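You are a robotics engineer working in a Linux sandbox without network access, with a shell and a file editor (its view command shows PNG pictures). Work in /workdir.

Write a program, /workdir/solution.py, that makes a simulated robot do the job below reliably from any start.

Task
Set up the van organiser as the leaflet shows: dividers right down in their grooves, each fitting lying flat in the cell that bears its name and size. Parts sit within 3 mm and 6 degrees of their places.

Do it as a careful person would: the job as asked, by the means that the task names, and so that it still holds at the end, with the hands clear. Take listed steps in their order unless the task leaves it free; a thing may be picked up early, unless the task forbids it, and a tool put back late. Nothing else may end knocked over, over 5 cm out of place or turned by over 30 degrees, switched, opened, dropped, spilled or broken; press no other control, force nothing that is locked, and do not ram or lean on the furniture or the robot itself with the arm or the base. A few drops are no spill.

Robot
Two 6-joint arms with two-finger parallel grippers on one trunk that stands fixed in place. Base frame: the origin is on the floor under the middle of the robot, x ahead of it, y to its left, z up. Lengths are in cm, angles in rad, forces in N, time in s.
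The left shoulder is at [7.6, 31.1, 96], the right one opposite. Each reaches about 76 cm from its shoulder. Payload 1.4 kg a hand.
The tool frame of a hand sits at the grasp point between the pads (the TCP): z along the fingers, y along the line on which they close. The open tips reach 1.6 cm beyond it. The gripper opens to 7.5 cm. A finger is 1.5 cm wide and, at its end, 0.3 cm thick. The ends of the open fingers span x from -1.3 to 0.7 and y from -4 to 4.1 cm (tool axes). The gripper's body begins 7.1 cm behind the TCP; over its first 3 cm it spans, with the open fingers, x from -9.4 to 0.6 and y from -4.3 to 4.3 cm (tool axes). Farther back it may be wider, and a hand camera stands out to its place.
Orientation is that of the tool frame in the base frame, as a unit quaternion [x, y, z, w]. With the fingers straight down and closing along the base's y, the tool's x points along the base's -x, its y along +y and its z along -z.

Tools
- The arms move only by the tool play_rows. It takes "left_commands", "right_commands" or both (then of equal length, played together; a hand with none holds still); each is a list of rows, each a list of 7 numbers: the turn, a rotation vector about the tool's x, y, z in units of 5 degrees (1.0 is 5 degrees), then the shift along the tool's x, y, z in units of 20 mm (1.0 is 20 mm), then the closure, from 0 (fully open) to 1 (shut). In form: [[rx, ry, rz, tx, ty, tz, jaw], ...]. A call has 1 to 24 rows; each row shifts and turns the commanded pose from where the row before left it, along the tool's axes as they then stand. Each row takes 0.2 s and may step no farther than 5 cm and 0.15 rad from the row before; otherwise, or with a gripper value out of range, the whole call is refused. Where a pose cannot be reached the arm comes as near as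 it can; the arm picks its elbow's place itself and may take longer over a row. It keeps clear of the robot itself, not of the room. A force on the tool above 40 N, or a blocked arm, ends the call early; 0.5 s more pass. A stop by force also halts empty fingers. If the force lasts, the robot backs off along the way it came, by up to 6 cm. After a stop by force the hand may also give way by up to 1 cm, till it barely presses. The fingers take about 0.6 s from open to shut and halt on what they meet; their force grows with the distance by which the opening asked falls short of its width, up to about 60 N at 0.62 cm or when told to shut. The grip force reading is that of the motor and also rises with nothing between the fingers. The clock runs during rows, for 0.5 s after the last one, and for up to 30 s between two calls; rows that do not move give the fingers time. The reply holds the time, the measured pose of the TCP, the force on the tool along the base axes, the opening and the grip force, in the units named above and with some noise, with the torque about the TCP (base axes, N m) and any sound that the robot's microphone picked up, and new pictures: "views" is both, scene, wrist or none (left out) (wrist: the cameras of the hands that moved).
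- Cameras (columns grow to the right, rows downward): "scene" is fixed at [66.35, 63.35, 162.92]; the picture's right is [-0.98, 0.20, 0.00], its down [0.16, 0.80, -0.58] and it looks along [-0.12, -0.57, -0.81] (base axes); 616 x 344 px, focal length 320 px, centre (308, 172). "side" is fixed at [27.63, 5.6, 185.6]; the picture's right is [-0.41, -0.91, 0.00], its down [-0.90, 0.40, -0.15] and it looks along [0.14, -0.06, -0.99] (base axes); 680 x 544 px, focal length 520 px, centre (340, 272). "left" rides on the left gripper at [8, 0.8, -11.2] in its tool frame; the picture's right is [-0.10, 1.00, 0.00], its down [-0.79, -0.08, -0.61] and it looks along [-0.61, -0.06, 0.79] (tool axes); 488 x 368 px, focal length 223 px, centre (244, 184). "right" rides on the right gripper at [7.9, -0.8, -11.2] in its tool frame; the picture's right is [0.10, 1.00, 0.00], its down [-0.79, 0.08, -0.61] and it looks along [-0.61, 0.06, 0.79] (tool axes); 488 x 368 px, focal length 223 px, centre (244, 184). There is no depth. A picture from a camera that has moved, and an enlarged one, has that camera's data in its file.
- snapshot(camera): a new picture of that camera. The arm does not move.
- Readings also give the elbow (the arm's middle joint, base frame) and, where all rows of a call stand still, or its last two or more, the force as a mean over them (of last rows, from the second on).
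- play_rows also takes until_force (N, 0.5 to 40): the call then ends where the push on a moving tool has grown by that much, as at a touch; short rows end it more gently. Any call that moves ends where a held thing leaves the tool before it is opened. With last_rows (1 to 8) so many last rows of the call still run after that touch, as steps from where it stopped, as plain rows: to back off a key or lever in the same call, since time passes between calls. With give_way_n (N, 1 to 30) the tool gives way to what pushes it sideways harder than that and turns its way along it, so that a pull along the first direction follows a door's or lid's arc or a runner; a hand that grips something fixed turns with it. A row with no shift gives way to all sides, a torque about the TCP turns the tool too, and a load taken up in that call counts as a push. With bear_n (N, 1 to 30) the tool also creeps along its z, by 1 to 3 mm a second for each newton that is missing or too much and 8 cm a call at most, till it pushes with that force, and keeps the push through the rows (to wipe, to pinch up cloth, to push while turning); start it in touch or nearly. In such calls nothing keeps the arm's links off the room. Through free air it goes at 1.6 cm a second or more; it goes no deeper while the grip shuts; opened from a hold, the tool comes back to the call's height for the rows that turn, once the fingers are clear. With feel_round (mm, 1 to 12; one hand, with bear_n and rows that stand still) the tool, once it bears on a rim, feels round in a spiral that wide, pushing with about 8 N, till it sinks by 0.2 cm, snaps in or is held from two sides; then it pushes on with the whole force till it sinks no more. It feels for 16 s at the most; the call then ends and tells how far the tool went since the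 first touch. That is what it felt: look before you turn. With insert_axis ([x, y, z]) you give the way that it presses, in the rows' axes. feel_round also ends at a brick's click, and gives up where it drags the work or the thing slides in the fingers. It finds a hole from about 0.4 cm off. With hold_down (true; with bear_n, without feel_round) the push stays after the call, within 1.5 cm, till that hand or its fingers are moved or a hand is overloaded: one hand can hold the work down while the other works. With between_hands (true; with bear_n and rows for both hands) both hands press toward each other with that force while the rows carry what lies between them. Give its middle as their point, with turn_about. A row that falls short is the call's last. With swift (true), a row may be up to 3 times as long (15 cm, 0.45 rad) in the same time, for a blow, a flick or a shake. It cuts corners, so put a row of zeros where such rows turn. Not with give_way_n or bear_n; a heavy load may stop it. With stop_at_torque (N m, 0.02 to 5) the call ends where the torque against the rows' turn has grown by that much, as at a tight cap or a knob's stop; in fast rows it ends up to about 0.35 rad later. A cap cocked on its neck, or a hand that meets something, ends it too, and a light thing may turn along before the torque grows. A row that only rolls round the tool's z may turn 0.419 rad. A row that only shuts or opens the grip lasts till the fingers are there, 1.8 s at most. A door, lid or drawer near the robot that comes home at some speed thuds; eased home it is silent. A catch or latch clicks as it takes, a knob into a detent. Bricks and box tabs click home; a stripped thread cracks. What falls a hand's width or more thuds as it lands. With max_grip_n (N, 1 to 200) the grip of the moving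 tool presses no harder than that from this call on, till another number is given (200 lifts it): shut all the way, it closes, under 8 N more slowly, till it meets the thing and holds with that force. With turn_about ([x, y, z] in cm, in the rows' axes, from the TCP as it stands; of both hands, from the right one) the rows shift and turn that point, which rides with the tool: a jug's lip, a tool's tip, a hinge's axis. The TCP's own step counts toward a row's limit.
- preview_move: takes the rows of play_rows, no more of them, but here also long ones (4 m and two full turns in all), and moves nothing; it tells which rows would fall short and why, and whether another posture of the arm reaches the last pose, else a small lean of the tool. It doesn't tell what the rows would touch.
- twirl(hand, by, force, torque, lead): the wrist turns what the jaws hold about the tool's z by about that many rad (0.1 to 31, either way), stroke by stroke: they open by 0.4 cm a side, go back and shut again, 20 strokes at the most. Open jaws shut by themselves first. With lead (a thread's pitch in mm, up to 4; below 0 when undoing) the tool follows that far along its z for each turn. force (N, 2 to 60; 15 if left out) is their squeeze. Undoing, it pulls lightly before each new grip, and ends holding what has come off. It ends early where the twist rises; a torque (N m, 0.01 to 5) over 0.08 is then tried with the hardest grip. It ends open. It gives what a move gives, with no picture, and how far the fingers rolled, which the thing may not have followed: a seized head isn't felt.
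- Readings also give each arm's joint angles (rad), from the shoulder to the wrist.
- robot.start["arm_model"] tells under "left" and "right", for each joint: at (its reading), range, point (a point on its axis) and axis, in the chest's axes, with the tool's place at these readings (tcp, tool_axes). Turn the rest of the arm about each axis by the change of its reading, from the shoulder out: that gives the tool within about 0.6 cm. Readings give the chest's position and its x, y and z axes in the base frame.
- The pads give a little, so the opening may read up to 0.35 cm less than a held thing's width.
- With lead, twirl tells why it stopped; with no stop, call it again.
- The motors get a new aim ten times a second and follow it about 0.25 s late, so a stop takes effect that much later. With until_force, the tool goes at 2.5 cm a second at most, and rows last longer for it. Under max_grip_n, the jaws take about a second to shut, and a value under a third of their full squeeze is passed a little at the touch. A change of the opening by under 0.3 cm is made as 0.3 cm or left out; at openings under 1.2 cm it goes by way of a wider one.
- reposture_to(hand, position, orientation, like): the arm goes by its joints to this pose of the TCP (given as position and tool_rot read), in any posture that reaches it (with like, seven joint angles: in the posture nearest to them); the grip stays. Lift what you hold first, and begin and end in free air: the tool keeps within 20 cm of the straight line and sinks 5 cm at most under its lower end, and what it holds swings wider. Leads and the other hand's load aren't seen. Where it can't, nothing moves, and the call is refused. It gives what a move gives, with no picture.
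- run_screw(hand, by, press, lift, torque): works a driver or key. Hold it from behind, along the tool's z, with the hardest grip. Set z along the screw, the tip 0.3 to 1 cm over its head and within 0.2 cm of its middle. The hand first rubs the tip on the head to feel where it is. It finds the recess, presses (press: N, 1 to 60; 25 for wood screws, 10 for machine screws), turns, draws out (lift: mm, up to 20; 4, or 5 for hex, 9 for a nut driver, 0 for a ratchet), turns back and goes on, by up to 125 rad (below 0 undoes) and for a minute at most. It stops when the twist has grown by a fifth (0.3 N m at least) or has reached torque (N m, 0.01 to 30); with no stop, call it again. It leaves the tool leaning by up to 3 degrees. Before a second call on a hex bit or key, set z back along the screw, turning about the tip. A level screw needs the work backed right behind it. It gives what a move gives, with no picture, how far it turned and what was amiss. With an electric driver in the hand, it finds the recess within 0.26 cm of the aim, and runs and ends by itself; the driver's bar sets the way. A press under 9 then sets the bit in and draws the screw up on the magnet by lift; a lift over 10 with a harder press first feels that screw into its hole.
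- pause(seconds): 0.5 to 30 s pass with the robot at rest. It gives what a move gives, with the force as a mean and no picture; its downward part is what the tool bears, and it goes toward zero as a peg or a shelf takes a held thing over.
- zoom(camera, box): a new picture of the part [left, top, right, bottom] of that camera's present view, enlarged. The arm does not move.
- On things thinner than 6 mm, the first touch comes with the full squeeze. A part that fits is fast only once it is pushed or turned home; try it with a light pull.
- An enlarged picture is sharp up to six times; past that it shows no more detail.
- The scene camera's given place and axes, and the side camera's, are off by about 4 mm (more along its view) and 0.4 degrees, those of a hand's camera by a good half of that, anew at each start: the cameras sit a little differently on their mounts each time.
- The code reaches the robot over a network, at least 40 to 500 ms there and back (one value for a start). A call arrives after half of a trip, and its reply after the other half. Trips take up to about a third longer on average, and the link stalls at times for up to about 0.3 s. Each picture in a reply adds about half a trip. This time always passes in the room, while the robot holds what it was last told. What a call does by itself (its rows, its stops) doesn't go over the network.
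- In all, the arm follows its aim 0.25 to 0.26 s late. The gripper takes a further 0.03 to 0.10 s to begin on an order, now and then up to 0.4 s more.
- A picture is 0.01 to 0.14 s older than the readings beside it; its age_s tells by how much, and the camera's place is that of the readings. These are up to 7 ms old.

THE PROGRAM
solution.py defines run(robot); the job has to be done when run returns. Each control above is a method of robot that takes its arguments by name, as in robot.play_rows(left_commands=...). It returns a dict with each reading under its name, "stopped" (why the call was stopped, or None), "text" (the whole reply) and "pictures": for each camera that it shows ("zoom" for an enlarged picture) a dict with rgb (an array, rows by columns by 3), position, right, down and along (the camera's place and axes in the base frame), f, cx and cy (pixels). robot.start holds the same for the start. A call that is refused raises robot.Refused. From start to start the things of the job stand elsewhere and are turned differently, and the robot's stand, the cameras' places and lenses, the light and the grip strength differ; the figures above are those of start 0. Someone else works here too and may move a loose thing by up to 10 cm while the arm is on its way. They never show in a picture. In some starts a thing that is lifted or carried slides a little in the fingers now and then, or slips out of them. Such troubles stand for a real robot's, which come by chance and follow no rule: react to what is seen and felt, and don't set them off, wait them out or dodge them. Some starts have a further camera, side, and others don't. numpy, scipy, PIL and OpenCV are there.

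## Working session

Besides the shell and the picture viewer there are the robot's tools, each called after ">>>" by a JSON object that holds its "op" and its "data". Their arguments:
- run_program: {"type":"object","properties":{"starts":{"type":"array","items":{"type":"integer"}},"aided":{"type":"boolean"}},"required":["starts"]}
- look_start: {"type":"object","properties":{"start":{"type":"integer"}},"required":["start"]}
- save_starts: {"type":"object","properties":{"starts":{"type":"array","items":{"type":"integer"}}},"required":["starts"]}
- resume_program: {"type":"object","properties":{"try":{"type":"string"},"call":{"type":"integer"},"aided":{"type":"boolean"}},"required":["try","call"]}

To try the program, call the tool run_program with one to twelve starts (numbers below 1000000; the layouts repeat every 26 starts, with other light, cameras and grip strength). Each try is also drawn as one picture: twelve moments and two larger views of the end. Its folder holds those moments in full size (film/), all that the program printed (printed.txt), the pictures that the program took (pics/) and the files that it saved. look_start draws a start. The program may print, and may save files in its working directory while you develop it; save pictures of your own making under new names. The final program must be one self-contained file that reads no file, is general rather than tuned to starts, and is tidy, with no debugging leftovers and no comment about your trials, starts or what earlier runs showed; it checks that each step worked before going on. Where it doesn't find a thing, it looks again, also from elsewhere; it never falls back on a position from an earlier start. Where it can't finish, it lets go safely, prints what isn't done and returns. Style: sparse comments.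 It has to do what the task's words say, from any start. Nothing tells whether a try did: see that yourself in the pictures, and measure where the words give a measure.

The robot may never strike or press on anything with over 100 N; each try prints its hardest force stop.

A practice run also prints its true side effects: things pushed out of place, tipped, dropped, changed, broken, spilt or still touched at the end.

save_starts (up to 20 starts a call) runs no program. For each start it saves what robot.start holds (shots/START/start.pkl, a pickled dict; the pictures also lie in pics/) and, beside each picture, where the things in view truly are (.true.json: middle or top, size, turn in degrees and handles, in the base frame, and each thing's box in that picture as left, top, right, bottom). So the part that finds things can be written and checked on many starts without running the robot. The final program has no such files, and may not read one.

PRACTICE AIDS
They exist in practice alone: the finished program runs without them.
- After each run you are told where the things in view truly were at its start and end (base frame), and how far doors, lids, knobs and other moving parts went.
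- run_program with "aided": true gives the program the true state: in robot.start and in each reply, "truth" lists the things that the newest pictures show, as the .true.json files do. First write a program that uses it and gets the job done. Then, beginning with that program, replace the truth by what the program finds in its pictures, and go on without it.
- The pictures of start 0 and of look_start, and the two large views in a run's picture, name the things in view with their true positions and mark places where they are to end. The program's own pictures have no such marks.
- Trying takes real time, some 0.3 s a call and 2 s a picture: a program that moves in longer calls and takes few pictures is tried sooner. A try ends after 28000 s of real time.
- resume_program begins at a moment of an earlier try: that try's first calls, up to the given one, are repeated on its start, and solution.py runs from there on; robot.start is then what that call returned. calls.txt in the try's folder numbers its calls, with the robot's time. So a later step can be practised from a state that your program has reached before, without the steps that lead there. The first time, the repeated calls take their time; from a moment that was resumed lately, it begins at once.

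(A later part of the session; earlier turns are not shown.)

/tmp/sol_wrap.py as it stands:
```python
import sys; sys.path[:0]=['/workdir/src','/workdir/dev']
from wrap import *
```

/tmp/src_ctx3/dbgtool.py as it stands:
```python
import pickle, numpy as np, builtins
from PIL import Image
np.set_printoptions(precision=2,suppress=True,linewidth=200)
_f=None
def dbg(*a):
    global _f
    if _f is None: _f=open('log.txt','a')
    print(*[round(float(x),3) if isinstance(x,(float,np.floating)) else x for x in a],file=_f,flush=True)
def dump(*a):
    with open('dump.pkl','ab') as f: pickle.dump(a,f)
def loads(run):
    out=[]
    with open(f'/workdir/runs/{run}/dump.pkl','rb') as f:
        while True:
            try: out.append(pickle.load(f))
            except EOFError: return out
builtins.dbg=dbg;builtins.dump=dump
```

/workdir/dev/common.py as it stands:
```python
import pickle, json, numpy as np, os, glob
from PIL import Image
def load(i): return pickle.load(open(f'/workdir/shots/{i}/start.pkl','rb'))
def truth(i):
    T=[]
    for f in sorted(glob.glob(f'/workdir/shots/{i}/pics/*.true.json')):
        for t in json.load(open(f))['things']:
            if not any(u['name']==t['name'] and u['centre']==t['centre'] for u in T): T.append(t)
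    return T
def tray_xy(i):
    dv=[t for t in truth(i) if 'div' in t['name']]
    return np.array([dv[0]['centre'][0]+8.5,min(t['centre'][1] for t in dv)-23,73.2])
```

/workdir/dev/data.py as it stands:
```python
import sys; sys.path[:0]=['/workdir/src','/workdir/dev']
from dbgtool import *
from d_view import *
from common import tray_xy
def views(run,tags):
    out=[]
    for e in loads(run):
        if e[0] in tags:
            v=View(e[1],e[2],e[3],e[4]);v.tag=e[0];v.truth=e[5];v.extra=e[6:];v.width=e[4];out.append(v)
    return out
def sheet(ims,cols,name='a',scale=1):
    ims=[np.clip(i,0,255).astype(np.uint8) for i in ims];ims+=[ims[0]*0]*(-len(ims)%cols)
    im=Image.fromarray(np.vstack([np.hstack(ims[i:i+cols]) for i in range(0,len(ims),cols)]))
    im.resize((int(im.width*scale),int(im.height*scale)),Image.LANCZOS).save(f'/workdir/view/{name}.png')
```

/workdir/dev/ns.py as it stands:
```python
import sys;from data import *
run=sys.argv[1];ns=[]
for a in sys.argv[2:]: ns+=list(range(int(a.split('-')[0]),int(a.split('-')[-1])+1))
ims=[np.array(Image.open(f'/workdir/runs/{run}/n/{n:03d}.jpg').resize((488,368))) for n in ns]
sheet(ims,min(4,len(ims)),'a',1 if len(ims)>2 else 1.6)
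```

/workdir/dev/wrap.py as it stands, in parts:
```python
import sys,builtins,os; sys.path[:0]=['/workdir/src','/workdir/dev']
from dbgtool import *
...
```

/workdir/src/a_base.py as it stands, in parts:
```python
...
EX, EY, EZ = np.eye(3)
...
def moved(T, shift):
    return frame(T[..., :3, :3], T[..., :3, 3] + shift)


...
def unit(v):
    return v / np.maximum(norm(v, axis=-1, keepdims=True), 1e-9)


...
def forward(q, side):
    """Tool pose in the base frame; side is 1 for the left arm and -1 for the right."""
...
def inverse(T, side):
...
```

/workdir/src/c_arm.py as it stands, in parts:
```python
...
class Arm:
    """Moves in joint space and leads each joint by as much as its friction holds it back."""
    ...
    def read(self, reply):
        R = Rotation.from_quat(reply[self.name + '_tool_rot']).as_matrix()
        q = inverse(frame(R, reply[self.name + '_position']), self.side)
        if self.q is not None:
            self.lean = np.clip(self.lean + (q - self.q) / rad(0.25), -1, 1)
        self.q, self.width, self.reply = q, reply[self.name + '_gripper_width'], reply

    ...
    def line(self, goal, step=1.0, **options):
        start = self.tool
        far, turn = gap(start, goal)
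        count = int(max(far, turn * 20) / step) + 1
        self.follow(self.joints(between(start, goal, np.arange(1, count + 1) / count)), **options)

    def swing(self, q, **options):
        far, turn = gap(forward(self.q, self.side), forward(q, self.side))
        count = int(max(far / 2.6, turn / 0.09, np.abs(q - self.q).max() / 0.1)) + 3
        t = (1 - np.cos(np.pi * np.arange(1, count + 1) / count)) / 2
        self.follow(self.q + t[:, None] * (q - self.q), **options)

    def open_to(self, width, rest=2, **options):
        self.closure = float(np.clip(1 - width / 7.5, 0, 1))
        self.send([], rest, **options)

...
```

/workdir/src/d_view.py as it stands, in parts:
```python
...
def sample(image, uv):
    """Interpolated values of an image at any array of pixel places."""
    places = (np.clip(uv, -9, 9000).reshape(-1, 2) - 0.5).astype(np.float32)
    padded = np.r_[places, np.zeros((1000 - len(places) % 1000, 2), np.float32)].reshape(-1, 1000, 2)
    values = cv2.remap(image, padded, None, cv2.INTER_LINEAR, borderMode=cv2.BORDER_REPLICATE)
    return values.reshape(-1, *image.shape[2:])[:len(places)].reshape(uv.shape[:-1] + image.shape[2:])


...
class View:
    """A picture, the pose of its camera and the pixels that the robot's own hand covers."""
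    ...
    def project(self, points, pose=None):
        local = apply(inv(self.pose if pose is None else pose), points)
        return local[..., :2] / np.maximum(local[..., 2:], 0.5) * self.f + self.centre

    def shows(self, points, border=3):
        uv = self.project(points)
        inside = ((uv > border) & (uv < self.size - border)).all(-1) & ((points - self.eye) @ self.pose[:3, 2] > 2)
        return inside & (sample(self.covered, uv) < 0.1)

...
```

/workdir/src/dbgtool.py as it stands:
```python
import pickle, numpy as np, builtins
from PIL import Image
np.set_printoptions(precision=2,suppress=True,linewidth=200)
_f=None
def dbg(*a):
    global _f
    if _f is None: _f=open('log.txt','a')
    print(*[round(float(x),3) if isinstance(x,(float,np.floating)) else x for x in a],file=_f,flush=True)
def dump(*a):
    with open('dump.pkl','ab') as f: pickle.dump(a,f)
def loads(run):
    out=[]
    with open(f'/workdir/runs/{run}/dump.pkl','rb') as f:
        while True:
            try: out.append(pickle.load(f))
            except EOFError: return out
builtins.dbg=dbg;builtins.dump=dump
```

```bash
cd /workdir/dev; grep -n "PUT\|TROUBLE\|STOP\|MOVED\|LOST\|ROUND" ../runs/016_start9/log.txt | cut -c1-130 | sed -n 35,85p
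```

```text
975:PUT cross 22 left 1.9 from [-14.6  20.8   1.3] to [ 5.1 12.   1.7] w 2.596 z [-0.12 -0.56 -0.82] 2424.4
997:PUT divider left 1.7 from [4.9 5.8 2.2] to [-5.1 -0.1  2.2] w 0.2 z [ 0.62 -0.02 -0.79] 2520.4
1018:PUT tee 22 right 4.1 from [ -5.9 -36.6   1.3] to [3.7 1.3 1.7] w 2.596 z [ 0.34 -0.54 -0.77] 2580.9
1036:PUT elbow 22 left 4.5 from [ 6.6 29.8  1.2] to [-14.5  11.8   1.3] w 2.596 z [ 0.29 -0.17 -0.94] 2656.3
1042:TROUBLE elbow 22 the hand met something
1046:PUT elbow 22 left 4.9 from [ 6.6 29.8  1.1] to [-14.5  11.2   1.3] w 2.596 z [ 0.29  0.5  -0.82] 2681.8
1061:PUT elbow 22 right 2.2 from [-15.   11.5   1.2] to [ 3.7 -6.6  1.7] w 2.596 z [-0.39  0.5  -0.77] 2733.8
1079:PUT coupling 22 right 1.0 from [-15.3 -36.2   1.3] to [  5.  -15.4   1.7] w 2.596 z [ 0.36  0.28 -0.89] 2799.0
1081:MOVED large coupling [-15.2 -36.    1.3] -> [-10.1 -29.7   1.3] 63 -136.0
1083:TROUBLE coupling 22 the coupling 22 has gone
1112:PUT coupling 22 right 1.2 from [-10.1 -29.9   1.6] to [  5.1 -15.2   1.7] w 2.596 z [ 0.27  0.26 -0.93] 2847.6
1127:PUT coupling 22 right 1.5 from [  4.5 -15.    1.7] to [  5.  -15.4   1.7] w 2.596 z [ 0.37  0.02 -0.93] 2886.9
1145:PUT cross 15 right 1.9 from [  4.5 -38.9   1.1] to [ -5.1 -12.3   1.4] w 1.93 z [ 0.42  0.   -0.91] 2934.3
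1157:STOP right None clock: 2972.8
1180:TROUBLE cross 15 the arm was stopped
1187:STOP right None clock: 2984.9
1208:TROUBLE divider the arm was stopped
1213:PUT divider right 1.8 from [-5.1 -0.3  2.3] to [-5.1 -0.3  2.2] w 0.2 z [ 0.38  0.   -0.92] 2995.8
1218:TROUBLE divider the divider has gone
1223:PUT divider left 1.9 from [-5.4 -0.6  2.3] to [-5.3 -0.5  2.2] w 0.2 z [ 0.44  0.   -0.9 ] 3025.2
1248:PUT divider right 1.3 from [-5.2  2.5  2.2] to [-5.1 -3.6  2.2] w 0.2 z [ 0.38  0.01 -0.93] 3102.7
1254:TROUBLE divider the hand met something
1259:PUT divider left 1.4 from [-5.4  2.4  2.2] to [-5.3 -3.6  2.2] w 0.2 z [ 0.57  0.   -0.82] 3142.8
1280:PUT tee 15 right 6.6 from [ 19.4 -31.7  -0.2] to [-15.2  -3.2   1. ] w 1.93 z [ 0.75  0.17 -0.64] 3205.7
1299:PUT divider left 1.9 from [-5.3 -0.7  2.3] to [-5.3 -0.6  2.2] w 0.2 z [ 0.5   0.01 -0.86] 3283.4
1324:PUT divider left 1.5 from [-5.3 -3.3  2.2] to [-5.3 -3.4  2.2] w 0.2 z [ 0.61  0.07 -0.79] 3361.1
1332:MOVED large elbow [ 4.7 -7.9  1.7] -> [ 3.1 -7.5  1.7] 0 -89.0
1333:MOVED large coupling [  4.7 -15.4   1.7] -> [  3.3 -13.6   1.7] 145 -178.0
1334:MOVED large cross [ 4.5 11.6  1.7] -> [ 2.5 12.1  1.7] 0 92.0
1335:MOVED large tee [4.7 1.  1.7] -> [2.9 1.5 1.7] 0 -89.0
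1336:MOVED van organiser [-0.4 -0.5  2. ] -> [-2.1 -0.1  2. ] 0 -89.0
1337:MOVED small cross [ -5.4 -12.4   1.4] -> [ -6.9 -12.1   1.4] 0 -89.0
1351:PUT tee 15 left 2.0 from [-16.3  -3.4   0.8] to [-8.5 -1.8  1.4] w 1.93 z [ 0.64 -0.3  -0.71] 3408.4
1363:TROUBLE placing tee 15 the tee 15 does not go down
1365:MOVED large elbow [ 3.1 -7.5  1.7] -> [ 3.8 -8.   1.7] 0 -88.0
1366:MOVED large coupling [  3.3 -13.6   1.7] -> [  4.  -14.1   1.7] 146 -177.0
1367:MOVED large cross [ 2.5 12.   1.7] -> [ 3.  11.5  1.7] 0 93.0
1368:MOVED large tee [2.9 1.5 1.7] -> [3.5 0.9 1.7] 0 -88.0
1369:MOVED van organiser [-2.1 -0.1  2. ] -> [-1.4 -0.7  2. ] 0 -88.0
1370:MOVED small cross [ -6.9 -12.1   1.4] -> [ -6.2 -12.7   1.4] 0 -88.0
1373:MOVED large elbow [ 3.8 -8.   1.7] -> [ 4.3 -8.6  1.7] 0 -88.0
1374:MOVED large coupling [  4.  -14.1   1.7] -> [  4.6 -14.8   1.7] 144 -177.0
1375:MOVED large cross [ 3.  11.5  1.7] -> [ 3.3 10.9  1.7] 0 93.0
1376:MOVED large tee [3.5 0.9 1.7] -> [3.9 0.3 1.7] 0 -87.0
1377:MOVED van organiser [-1.4 -0.7  2. ] -> [-1.  -1.4  2. ] 0 -87.0
1378:MOVED small cross [ -6.2 -12.7   1.4] -> [ -5.7 -13.4   1.4] 0 -88.0
1381:TROUBLE placing tee 15 the tee 15 does not go down
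1383:MOVED large elbow [ 4.3 -8.6  1.7] -> [ 4.6 -8.9  1.7] 0 -88.0
1384:MOVED large coupling [  4.6 -14.8   1.7] -> [  4.9 -15.1   1.7] 144 -176.0
1385:MOVED large cross [ 3.3 10.9  1.7] -> [ 3.6 10.6  1.7] 0 93.0
1386:MOVED large tee [3.9 0.3 1.7] -> [4.2 0.  1.7] 0 -87.0
```

```bash
cd /workdir/dev; L=../runs/016_start9/log.txt; sed -n '1036,1042p;1079,1084p;1106,1160p;1168,1180p' $L | grep -v "   look" | cut -c1-170;  sed -n '611,626p' ../runs/016_start4/log.txt | grep -v "   look" | cut -c1-170; grep -n "spots" -A0 $L; grep -n "stray" ../runs/016_start4/log.txt | sed -n 1,3p
```

```text
PUT elbow 22 left 4.5 from [ 6.6 29.8  1.2] to [-14.5  11.8   1.3] w 2.596 z [ 0.29 -0.17 -0.94] 2656.3
    147 home elbow 22 0.66 d [-0.2  1.9 -0.1  1.  -0.3  0. ] ERR [ 2.9 -0.6 -1.6] yaw 0.3 tilt 1/0
    148 home elbow 22 0.69 d [ 0.7  0.6 -1.2  0.1  0.3  0.2] ERR [ 3.2 -1.5 -2.9] yaw 0.4 tilt 1/0
    at [ 5.4 -1.4  2.4 -0.1  0.  -0.2]
TROUBLE elbow 22 the hand met something
PUT coupling 22 right 1.0 from [-15.3 -36.2   1.3] to [  5.  -15.4   1.7] w 2.596 z [ 0.36  0.28 -0.89] 2799.0
MOVED large coupling [-15.2 -36.    1.3] -> [-10.1 -29.7   1.3] 63 -136.0
    161 home coupling 22 0.15 d [ 1.4 -1.4 -0.4  0.   0.8  1. ] ERR [-50.1 -65.   -0.1] yaw 0.1 tilt 1/63
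TROUBLE coupling 22 the coupling 22 has gone
    stray coupling 22 [  9.5 -18.    2. ] 0.111 [  9.46 -18.18   2.78]
    stray coupling 22 [ -7. -26.   2.] 0.498 [ -9.88 -29.93   1.71]
    stray coupling 22 [-14. -33.   2.] 0.495 [ -9.93 -29.8    1.93]
    164 inspect coupling 22 0.87 d [ 2.  -0.6 -0.9 -0.1  0.1 -1. ] ERR [ 0.1 -2.   3.1] yaw 0.2 tilt 0/63
    off coupling 22 [151.83 146.43  -0.87] 44.089
PUT coupling 22 right 1.2 from [-10.1 -29.9   1.6] to [  5.1 -15.2   1.7] w 2.596 z [ 0.27  0.26 -0.93] 2847.6
    165 home coupling 22 0.62 d [-1.1  1.2 -3.2  0.   0.1 -0.2] ERR [ 1.7 -2.1 -0.1] yaw 0.0 tilt 0/63
    166 home coupling 22 0.71 d [-1.5  0.  -1.1 -0.   0.5 -0.1] ERR [ 2.8 -1.1 -1.2] yaw -0.1 tilt 0/63
    at [ 0.2 -0.1 -0.1  0.4 -0.3 -0. ]
    shut 2.48 2.596 [-0.7 -1.3  0.2  0.7 -0.5 -0.1]
    167 grip coupling 22 0.78 d [-6.3 -0.6 -2.3 -0.2  1.3  1.1] ERR [ 5.4  0.8 -2.7] yaw 0.3 tilt 1/63 tray [ 0.3 -0.3] -0.0/0
    168 grip coupling 22 0.82 d [-0.1  0.  -0.   0.   0.1 -0.2] ERR [ 5.7  0.1 -3.5] yaw -0.1 tilt 0/63 tray [-0.  -0.3] -0.0/0
    down [-0.5 -0.1  0.   0.  -0.  -0.1] [-6.3, -2.9, -1.1]
    169 inspect coupling 22 0.89 d [ 5.8 -3.6 -0.2 -0.7 -0.2  2.3] ERR [ 0.5 -0.  -0.2] yaw 0.2 tilt 0/83 tray [ 0.2 -0.5] -0.1/0
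    off coupling 22 [ 5.79 -3.58 -0.2 ] 2.362
PUT coupling 22 right 1.5 from [  4.5 -15.    1.7] to [  5.  -15.4   1.7] w 2.596 z [ 0.37  0.02 -0.93] 2886.9
    170 home coupling 22 0.77 d [-0.1 -0.   0.  -0.   0.3 -0.1] ERR [ 0.5 -0.2 -0.2] yaw 0.1 tilt 0/83 tray [ 0.1 -0.7] -0.2/0
    171 home coupling 22 0.77 d [-0.3 -0.  -0.1  0.   0.2 -0.1] ERR [ 1.4  0.3 -0.3] yaw 0.2 tilt 0/83 tray [ 0.3 -0.3] -0.0/0
    at [ 1.2 -0.1  0.5 -0.1 -0.1  0.1]
    shut 2.48 2.596 [ 1.  -0.2  0.9 -0.1 -0.2  0.1]
    172 grip coupling 22 0.79 d [-3.1 -0.4 -1.7 -0.  -0.   0.6] ERR [ 3.7  0.3 -1.7] yaw -0.4 tilt 1/83 tray [ 0.5 -0.6] -0.0/0
    173 grip coupling 22 0.75 d [ 0.7 -0.   0.1  0.   0.7 -0. ] ERR [ 3.1  0.3 -1.8] yaw 0.0 tilt 1/83 tray [ 0.5 -0.5] -0.1/0
    down [-0.3 -0.   0.4  0.2  0.1  0.3] [2.4, 0.6, 1.2]
    174 inspect coupling 22 0.89 d [ 0.7 -0.5 -0.2  0.  -0.2  0.5] ERR [ 0.6  0.4 -0.2] yaw 0.5 tilt 0/89 tray [-0.3 -0.1] 0.0/0
    off coupling 22 [ 0.66 -0.5  -0.16] 0.523
    175 inspect cross 15 0.90 d [ 0.3 -4.2  0.9  0.5 -0.2 -0.3] ERR [-0.  -2.1  0.5] yaw -0.6 tilt 0/0
    off cross 15 [-95.48 265.97  -3.11] 0.574
PUT cross 15 right 1.9 from [  4.5 -38.9   1.1] to [ -5.1 -12.3   1.4] w 1.93 z [ 0.42  0.   -0.91] 2934.3
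    176 home cross 15 0.82 d [-1.4 -0.4 -0.4 -0.2  0.4  0. ] ERR [ 1.3 -1.6  0.1] yaw -0.6 tilt 0/0
    177 home cross 15 0.74 d [ 0.1 -0.8 -0.9 -0.   0.1  0.1] ERR [ 1.2 -0.8 -0.8] yaw -0.5 tilt 0/0
    at [-0.2 -0.3  0.5  0.1 -0.2  0. ]
    shut 1.8 1.93 [-0.5 -0.3  0.7  0.1 -0.2 -0. ]
    178 grip cross 15 0.67 d [-0.2 -0.4  0.6  0.1  0.1  0.5] ERR [-0.  -0.5  0.1] yaw 0.5 tilt 0/1 tray [-0.4  0.3] 0.0/0
    179 grip cross 15 0.84 d [-0.6  0.1 -0.1 -0.2 -0.4  0.1] ERR [ 0.4 -0.4 -1.2] yaw 0.2 tilt 0/0 tray [-0.4  0.3] 0.0/0
    down [-0.5  0.5  0.3  0.5  0.2  0.1] [8.5, 1.5, -4.6]
STOP right None clock: 2972.8
left_position: [22.27, 47.7, 100.6]
left_tool_rot: [0.005, 1.0, -0.002, 0.008]
left_wrist_force: [0.0, 0.2, 0.0]
right_tool_rot: [0.69, -0.689, -0.165, -0.148]
right_wrist_force: [-1.8, 1.5, 0.4]
right_mean force: [-1.16, -0.09, 0.14]
right_torque: [0.03, 0.0, -0.03]
right_gripper_width: 3.89
right_grip_force: 0.1
right_joint angles: [0.183, 0.953, 0.0, 1.325, 0.803, 1.129, -1.375]
right_elbow: [29.1, -25.7, 111.31]
right hand out of reach, approached as far as the arm can: row 1 (row 1: the arm can't take that pose from this posture; short by 0.0 cm and 0.07 rad)
right joints allow a turn about the tool's z of: [3.491, -0.524]
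chest position: [-0.02, 0.01, 96.02]
chest axes: [[1.0, 0.0, 0.0], [0.0, 1.0, 0.0], [0.0, 0.0, 1.0]]
TROUBLE cross 15 the arm was stopped
PUT cross 22 right 4.6 from [ -6.6 -29.2   1.3] to [ 3.8 11.5  1.7] w 2.596 z [ 0.42  0.68 -0.59] 1653.5
    85 home cross 22 0.74 d [ 1.3 -1.7  0.9 -0.5 -0.2  0.1] ERR [ 1.1 -0.4  0.5] yaw 0.0 tilt 0/0
    86 home cross 22 0.85 d [-0.6 -0.3 -0.2 -0.3 -0.2 -0. ] ERR [ 1.2 -1.   0.3] yaw -0.0 tilt 0/0
    at [-0.5 -0.2  0.5  0.4 -0.1 -0.3]
    shut 2.48 2.596 [-0.4 -0.7  0.4  0.5 -0.1 -0.4]
    87 grip cross 22 0.84 d [ 1.3  0.4  0.3  0.2 -0.   0.2] ERR [0.5 3.8 0.3] yaw 0.7 tilt 1/1 tray [-2.  -0.4] 1.9/2
    88 grip cross 22 0.40 d [-0.7 -0.9 -2.6 -1.6  3.4 -1.5] ERR [ 1.7  1.5 -3.6] yaw -1.3 tilt 3/1 tray [-0.  -1.4] 1.9/2
    down [ 5.4  0.8 13.5 -1.2 -0.8  0.6] [-0.2, 0.4, 5.1]
TROUBLE placing cross 22 the cross 22 does not go down
    89 grip cross 22 0.66 d [ 1.4  0.4  0.4 -2.  -0.5  0.5] ERR [2.9 5.1 0.8] yaw -0.6 tilt 1/4 tray [-0.  -1.4] 1.9/2
TROUBLE placing cross 22 the cross 22 has slid in the fingers
33:spots [[-13.1 -26.4   1.3  28.5  22.5  16.3  13.5  23.5  17.6  12.4   9.9]
165:    stray divider [-9.5 30.   2. ] 0.408 [-13.01  26.65   8.45]
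166:    stray divider [-9.5 36.5  2. ] 0.347 [-8.69 36.78  1.98]
167:    stray divider [-12.5  26.    6.2] 0.493 [-13.15  27.22  12.11]
```

```bash
cd /workdir/dev; grep -h -A22 "^STOP" ../runs/016_start*/log.txt | grep "STOP\|reach\|joint angles\|commanded\|note" | cut -c1-260 | head -60; python3 ns.py 016_start9 167 168 172 173; sed -n '1180,1187p' ../runs/016_start9/log.txt | cut -c1-150
```

```text
STOP right None clock: 2972.8
left_joint angles: [-0.714, -0.007, 0.0, 1.726, 1.412, 1.559, -0.724]
right_joint angles: [0.183, 0.953, 0.0, 1.325, 0.803, 1.129, -1.375]
right hand out of reach, approached as far as the arm can: row 1 (row 1: the arm can't take that pose from this posture; short by 0.0 cm and 0.07 rad)
STOP right None clock: 2984.9
left_joint angles: [-0.714, -0.007, 0.0, 1.726, 1.412, 1.557, -0.724]
right_joint angles: [0.061, 1.278, 0.0, 0.309, 1.042, 1.593, -1.719]
right hand out of reach, approached as far as the arm can: row 1 (row 1: the arm can't take that pose from this posture; short by 1.2 cm and 0.0 rad)
STOP left stopped in row 2 (left hand): the arm was blocked (hand on something outside); the commanded pose is now the measured one clock: 3973.5
left_joint angles: [0.768, 1.435, 0.0, 0.339, 1.497, 1.702, -0.766]
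right_joint angles: [-0.7, 0.023, 0.0, 1.669, 1.405, 1.578, -0.707]
stopped in row 2 (left hand): the arm was blocked (hand on something outside); the commanded pose is now the measured one
STOP left None clock: 4063.0
left_joint angles: [0.079, 1.178, 0.0, 0.831, 1.22, 1.714, -1.466]
left hand out of reach, approached as far as the arm can: row 1 (row 1: the arm can't take that pose from this posture; short by 0.0 cm and 0.052 rad)
right_joint angles: [-0.7, 0.023, 0.0, 1.669, 1.407, 1.576, -0.707]
STOP left None clock: 4284.5
left_joint angles: [1.213, 0.658, 0.0, 2.1, 0.342, 2.304, -0.81]
left hand out of reach, approached as far as the arm can: row 4 (row 4: the arm would meet the robot's body; short by 0.7 cm and 0.017 rad)
right_joint angles: [-0.696, 0.04, 0.0, 1.646, 1.391, 1.583, -0.698]
STOP left None clock: 4285.3
left_joint angles: [1.213, 0.658, 0.0, 2.1, 0.342, 2.306, -0.812]
left hand out of reach, approached as far as the arm can: row 1 (row 1: the arm would meet the robot's body; short by 0.6 cm and 0.07 rad)
right_joint angles: [-0.696, 0.04, 0.0, 1.646, 1.391, 1.583, -0.698]
STOP right None clock: 4386.9
left_joint angles: [-0.691, 0.037, 0.0, 1.765, 1.41, 1.567, -0.679]
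right_joint angles: [-0.134, 1.15, 0.0, 0.311, 1.396, 1.396, -1.957]
right hand out of reach, approached as far as the arm can: row 4 (row 4: the arm can't take that pose from this posture; short by 1.3 cm and 0.035 rad)
TROUBLE cross 15 the arm was stopped
      look right [ 0.52  0.41 -0.19] [217 238 307 328]
    180 inspect cross 15 0.90 d [-1.  -0.7 -0.3  0.  -0.4  0.1] ERR [ 0.   0.1 -0.7] yaw 0.0 tilt 0/0 tray [-0.7  0.1] -0.0/0
    off cross 15 [-0.98 -0.71 -0.35] 0.372
      look right no tray 
    181 inspect tee 15 0.83 d [-1.6 -0.7  0.4 -0.1  0.3 -0.5] ERR [ 1.1 -1.5 -0. ] yaw -0.4 tilt 0/0
    off tee 15 [ 242.47 -285.45  -15.68] 101.61
STOP right None clock: 2984.9
```

View /workdir/view/a.png

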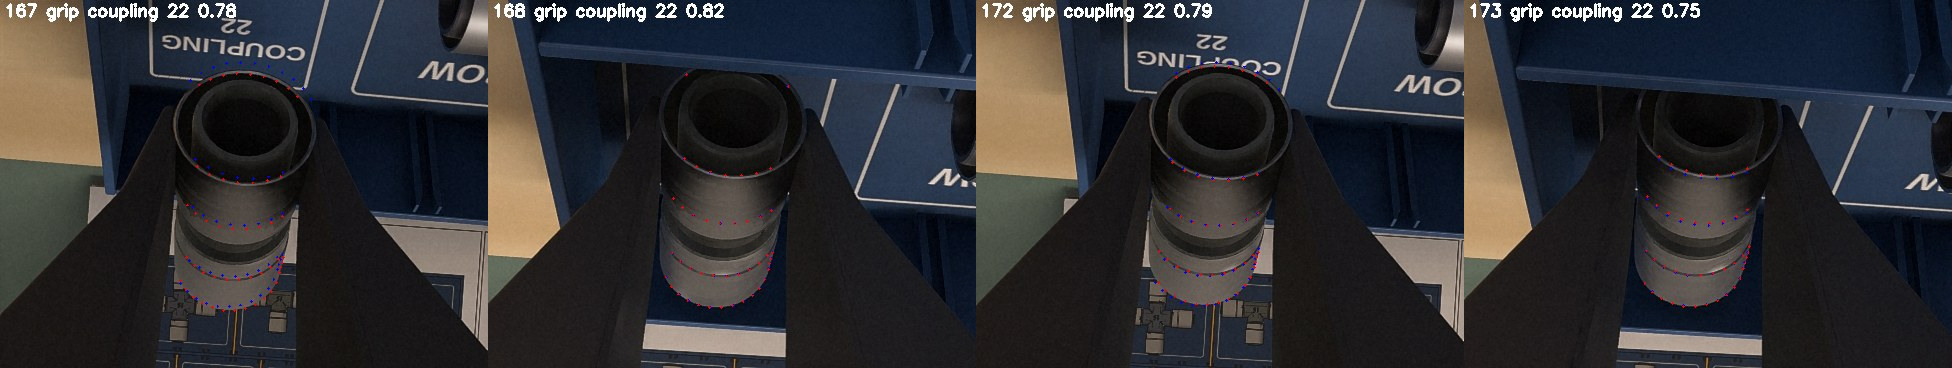

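```bash
cd /workdir/dev; cat > t10.py <<'E'
from data import *
from e_find import *
import e_find
rows=[]
for run in ('016_start4','016_start9'):
    e=[e for e in loads(run) if e[0]=='search']
    e=[x for x in e if len(x[1])>12][0]
    vs=[View(*v[:4],v[4]) for v in e[1]]
    x,y=np.meshgrid(np.arange(20,-22,-.06),np.arange(48,-48,-.06),indexing='ij');P=np.stack([x,y,0*x+.2],-1)
    best=np.zeros(x.shape);im=np.zeros(x.shape+(3,))
    for v in vs:
        way=v.eye-P;w=v.shows(P)*unit(way)[...,2]**6/norm(way,axis=-1);m=w>best;im[m]=sample(v.rgb,v.project(P))[m];best=np.maximum(best,w)
    im=im.astype(np.uint8)
    for yy in range(-45,46,5): cv2.putText(im,str(yy),(int((48-yy)/.06),12),0,.4,(255,0,0),1);cv2.line(im,(int((48-yy)/.06),0),(int((48-yy)/.06),20),(255,0,0))
    for xx in range(-20,20,5): cv2.putText(im,str(xx),(2,int((20-xx)/.06)),0,.4,(255,0,0),1);cv2.line(im,(0,int((20-xx)/.06)),(20,int((20-xx)/.06)),(255,0,0))
    rows.append(im)
sheet(rows,1)
E
python3 t10.py; ls -la ../runs/016_start*/dump.pkl
```

```text
-rw-r--r-- 1 agent agent  397144107 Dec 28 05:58 ../runs/016_start4/dump.pkl
-rw-r--r-- 1 agent agent 1024736099 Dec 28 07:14 ../runs/016_start9/dump.pkl
```

View /workdir/view/a.png

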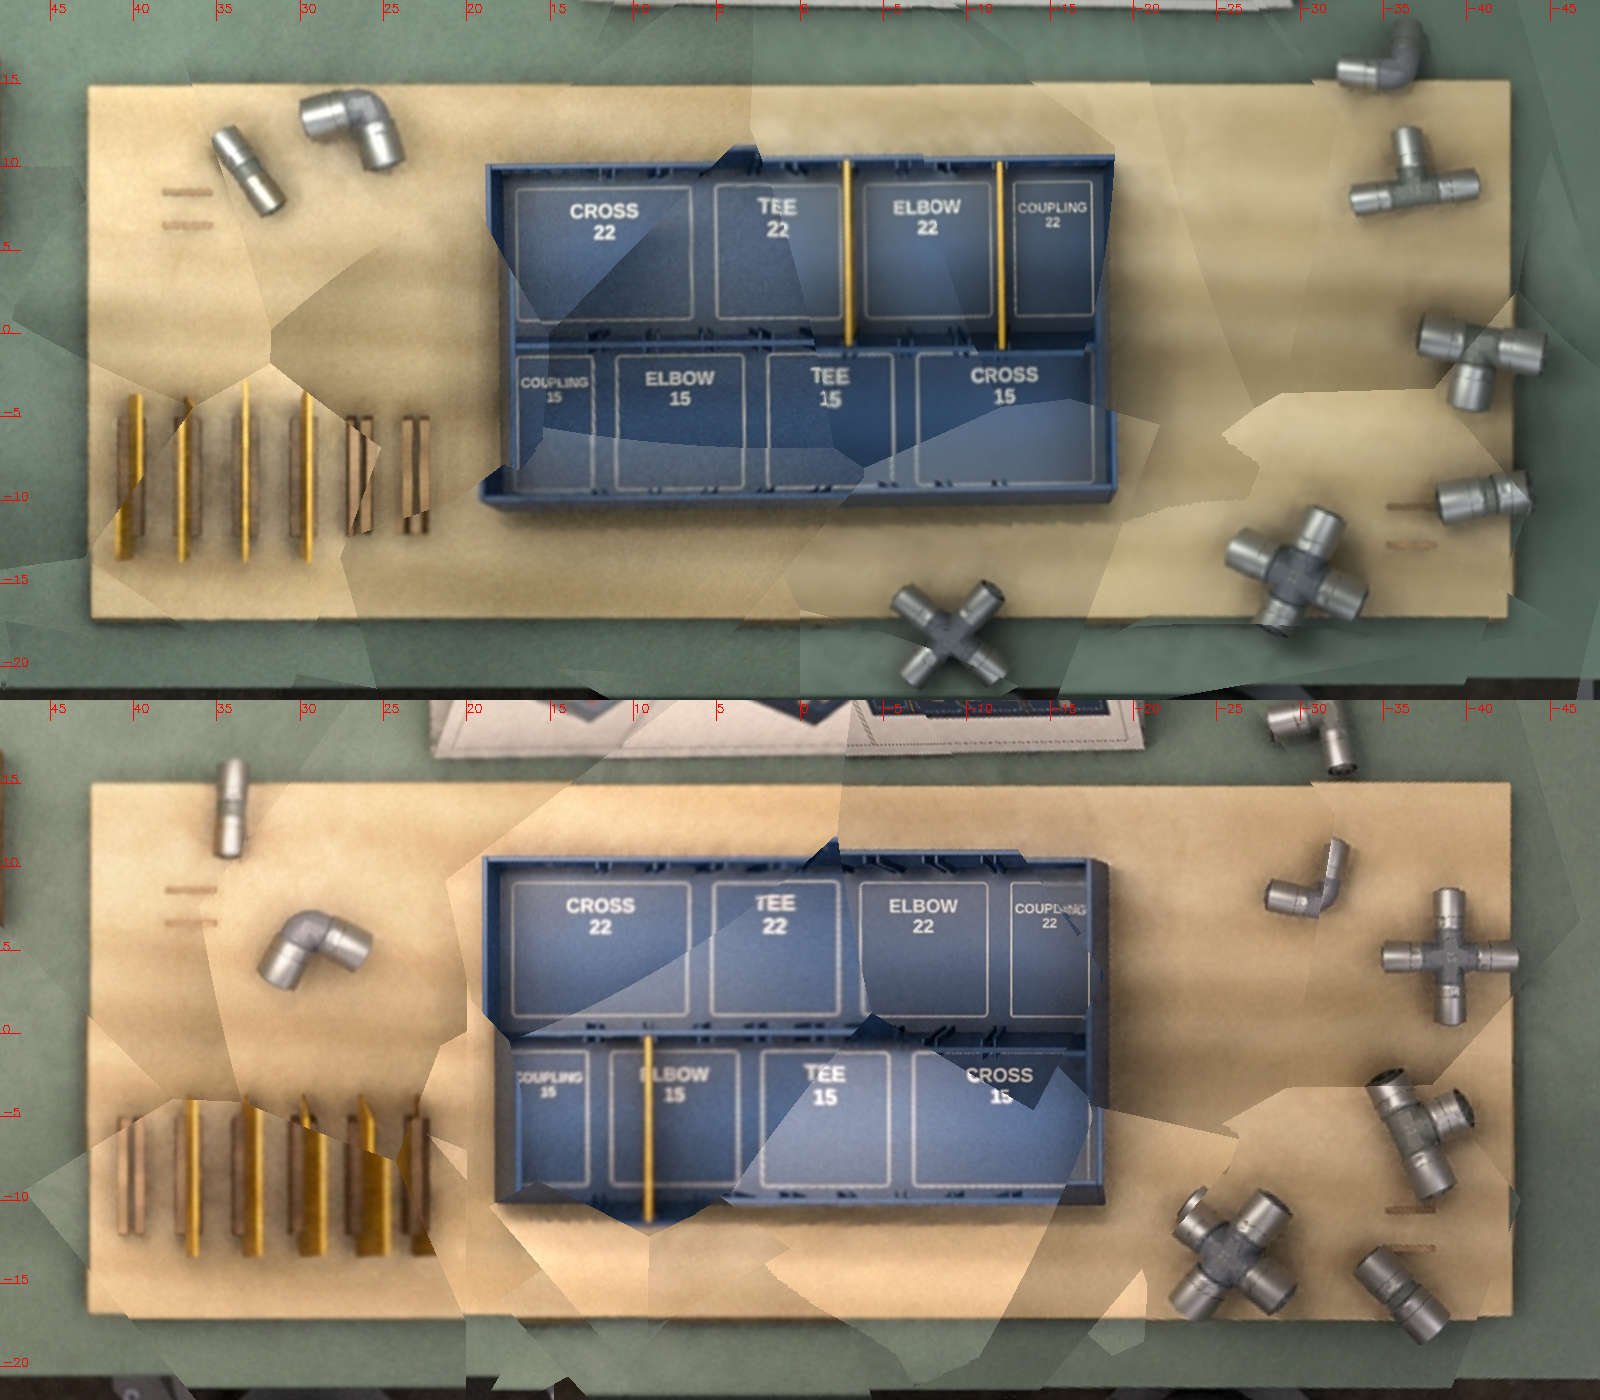

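```bash
cd /workdir; sed -n '/STOP left None clock: 4063/,+0=' runs/016_start9/log.txt; grep -B8 "STOP left None clock: 4063" runs/016_start9/log.txt | cut -c1-150; cat > solution.py <<'E'
import sys; sys.path[:0]=['/workdir/src','/workdir/dev']
from dbgtool import *
from c_arm import *
def short(r): return [l for l in r['text'].split('\n') if not l.startswith(('left_','right_','chest','clock'))]
def run(robot):
    arm=Arm(robot,'right',np.eye(4))
    def st(tag): dbg(tag,'q',arm.q,'lag',np.degrees(arm.aim-arm.q))
    q=np.array([0.183,0.953,1.325,0.803,1.129,-1.375])
    up=inverse(moved(forward(q,-1),EZ*12),-1)
    arm.swing(up);st('up')
    r=robot.preview_move(right_commands=[[0]*7]);dbg(r['text'],list(r))
    for w in (0,4,0,4):
        try: arm.open_to(w);st('open')
        except Trouble as t: dbg(t)
    T=forward(arm.aim,-1)
    def rep(aim):
        T=forward(aim,-1)
        r=robot.reposture_to(hand='right',position=T[:3,3].tolist(),orientation=Rotation.from_matrix(T[:3,:3]).as_quat().tolist(),like=np.insert(aim,2,0).tolist());arm.read(r);dbg(r['clock'],short(r))
    rep(arm.aim);st('reposture same')
    arm.swing(up+[.1,-.1,.1,0,0,.2]);st('swing')
    arm.swing(up);st('back')
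    # drive past the limit of joint 6 and come back by the same amount
    a0=arm.aim.copy()
    r=robot.play_rows(right_commands=[[0,0,-4,0,0,0,0]]*3);arm.read(r);dbg(short(r));st('past')
    r=robot.play_rows(right_commands=[[0,0,0,0,0,0,0]]*2);arm.read(r);dbg(short(r));st('still')
    r=robot.play_rows(right_commands=[[0,0,4,0,0,0,0]]*3);arm.read(r);dbg(short(r));st('returned')
    rep(a0);st('resync')
    arm.swing(up+[.1,-.1,.1,0,0,.2]);st('swing')
    arm.swing(up);st('back')
    rep(arm.q);arm.aim=arm.q;st('to measured')
E
```

```text
1677
      look left no tray 
MOVED large cross [10.9 34.   1.7] -> [10.5 34.   1.7] 0 87.0
    259 grip tee 15 0.47 d [-0.2 -0.5  0.5 -1.3 -0.  -1.2] ERR [ 0.3  6.2 -2.1] yaw -1.4 tilt 3/36
      look left no tray 
    260 grip tee 15 0.43 d [ 0.1 -0.3 -1.3  1.3 -0.5 -0.1] ERR [ 0.3  5.2 -8.1] yaw -0.7 tilt 3/34
    down [-7.4  4.2 18.4  2.1 -0.1 -0.3] [-16.0, 0.6, 20.3]
TROUBLE placing tee 15 the tee 15 does not go down
TROUBLE tee 15 the tee 15 could not be set down
STOP left None clock: 4063.0
```

>>> {"op": "run_program", "data": {"starts": [9], "aided": true}}

```text
start 9: the program ran to its end; ended at 25 s after 16 calls; force stops 0; side effects: none; picture: runs/017_start9/film.png
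truly, at the start (base frame, cm): large cross middle [43.3, -29.2, 74.5], turned -40.0 degrees; yellow divider middle [47.8, 37.0, 75.0], turned -90.0 degrees; large tee middle [50.9, -40.7, 74.5], turned -155.0 degrees; yellow divider middle [47.8, 33.6, 75.0], turned -90.0 degrees; large elbow middle [61.1, 26.2, 74.5], turned 152.0 degrees; yellow divider middle [47.8, 30.2, 75.0], turned -90.0 degrees; large coupling middle [38.2, -39.2, 74.2], turned -159.0 degrees; small coupling middle [69.4, 31.2, 74.2], turned -3.0 degrees; yellow divider middle [47.8, 26.8, 75.0], turned -90.0 degrees; small elbow middle [65.6, -33.2, 74.2], turned -12.0 degrees; yellow divider middle [47.8, 23.4, 75.0], turned -90.0 degrees; small tee middle [75.3, -33.2, 73.0], turned 12.0 degrees; yellow divider middle [47.8, 20.0, 75.0], turned -90.0 degrees; small cross middle [60.8, -41.7, 74.2], turned -179.0 degrees; blue thermometer middle [64.8, 47.4, 74.3], turned -90.0 degrees
truly, at the end (base frame, cm): large cross middle [43.3, -29.2, 74.5], turned -40.0 degrees; yellow divider middle [47.8, 37.0, 75.0], turned -90.0 degrees; large tee middle [50.9, -40.7, 74.5], turned -155.0 degrees; yellow divider middle [47.8, 33.6, 75.0], turned -90.0 degrees; large elbow middle [61.1, 26.2, 74.5], turned 152.0 degrees; yellow divider middle [47.8, 30.2, 75.0], turned -90.0 degrees; large coupling middle [38.2, -39.2, 74.2], turned -159.0 degrees; small coupling middle [69.4, 31.2, 74.2], turned -3.0 degrees; yellow divider middle [47.8, 26.8, 75.0], turned -90.0 degrees; small elbow middle [65.6, -33.2, 74.2], turned -12.0 degrees; yellow divider middle [47.8, 23.4, 75.0], turned -90.0 degrees; small tee middle [75.3, -33.2, 73.0], turned 12.0 degrees; yellow divider middle [47.8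, 20.0, 75.0], turned -90.0 degrees; small cross middle [60.8, -41.7, 74.2], turned -179.0 degrees; van organiser middle [56.3, -3.0, 75.2], turned -90.0 degrees; organiser kit board middle [55.3, -3.0, 73.2], turned -90.0 degrees
```

```bash
cd /workdir; cat runs/017_start9/log.txt | cut -c1-330; cp /tmp/sol_wrap.py solution.py
```

```text
up q [ 0.18  0.8   1.1   1.18  1.12 -1.38] lag [ 0.63  1.26 -0.69 -1.57 -0.75 -0.33]
every row is in reach ['stopped', 'text', 'every row is in reach', 'truth', 'pictures']
open q [ 0.18  0.8   1.11  1.17  1.12 -1.39] lag [ 0.49  1.33 -0.77 -1.38 -0.77 -0.27]
open q [ 0.18  0.8   1.11  1.17  1.12 -1.39] lag [ 0.64  1.44 -0.9  -1.4  -0.76 -0.27]
open q [ 0.18  0.8   1.1   1.18  1.12 -1.39] lag [ 0.58  1.32 -0.68 -1.57 -0.83 -0.31]
open q [ 0.18  0.8   1.11  1.17  1.12 -1.39] lag [ 0.63  1.44 -0.89 -1.39 -0.76 -0.29]
11.9 []
reposture same q [ 0.18  0.8   1.11  1.17  1.12 -1.38] lag [ 0.35  1.35 -0.79 -1.34 -0.79 -0.33]
swing q [ 0.29  0.7   1.21  1.16  1.14 -1.17] lag [ 0.11 -1.89  0.61 -0.68  0.71  0.73]
back q [ 0.18  0.79  1.12  1.17  1.13 -1.37] lag [-0.41  1.64 -1.4   1.33 -0.93 -1.05]
['right hand out of reach, approached as far as the arm can: row 3 (row 3: joint 6 at its end (1 is at the shoulder); short by 0.1 cm and 0.349 rad)', "right joints allow a turn about the tool's z of: [4.189, 0.0]"]
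past q [ 0.18  0.73  1.31  1.11  1.12 -2.03] lag [ -0.35   5.55 -12.64   4.68  -0.71  36.65]
["right joints allow a turn about the tool's z of: [4.189, 0.0]"]
still q [ 0.18  0.73  1.31  1.11  1.13 -2.04] lag [ -0.35   5.43 -12.39   4.57  -0.77  37.7 ]
["right joints allow a turn about the tool's z of: [3.142, -1.047]"]
returned q [ 0.18  0.87  1.    1.21  1.12 -1.09] lag [ -0.19  -2.68   5.49  -0.73  -0.71 -16.8 ]
20.2 []
resync q [ 0.18  0.86  1.09  1.21  1.13 -1.33] lag [-0.12 -2.02  0.1  -0.74 -0.79 -3.13]
swing q [ 0.29  0.71  1.19  1.18  1.13 -1.17] lag [ 0.11 -2.36  1.74 -1.49  0.79  0.79]
back q [ 0.18  0.8   1.1   1.18  1.13 -1.37] lag [-0.25  1.44 -0.85 -1.42 -0.87 -0.87]
25.0 []
to measured q [ 0.18  0.8   1.11  1.17  1.13 -1.38] lag [0. 0. 0. 0. 0. 0.]
```

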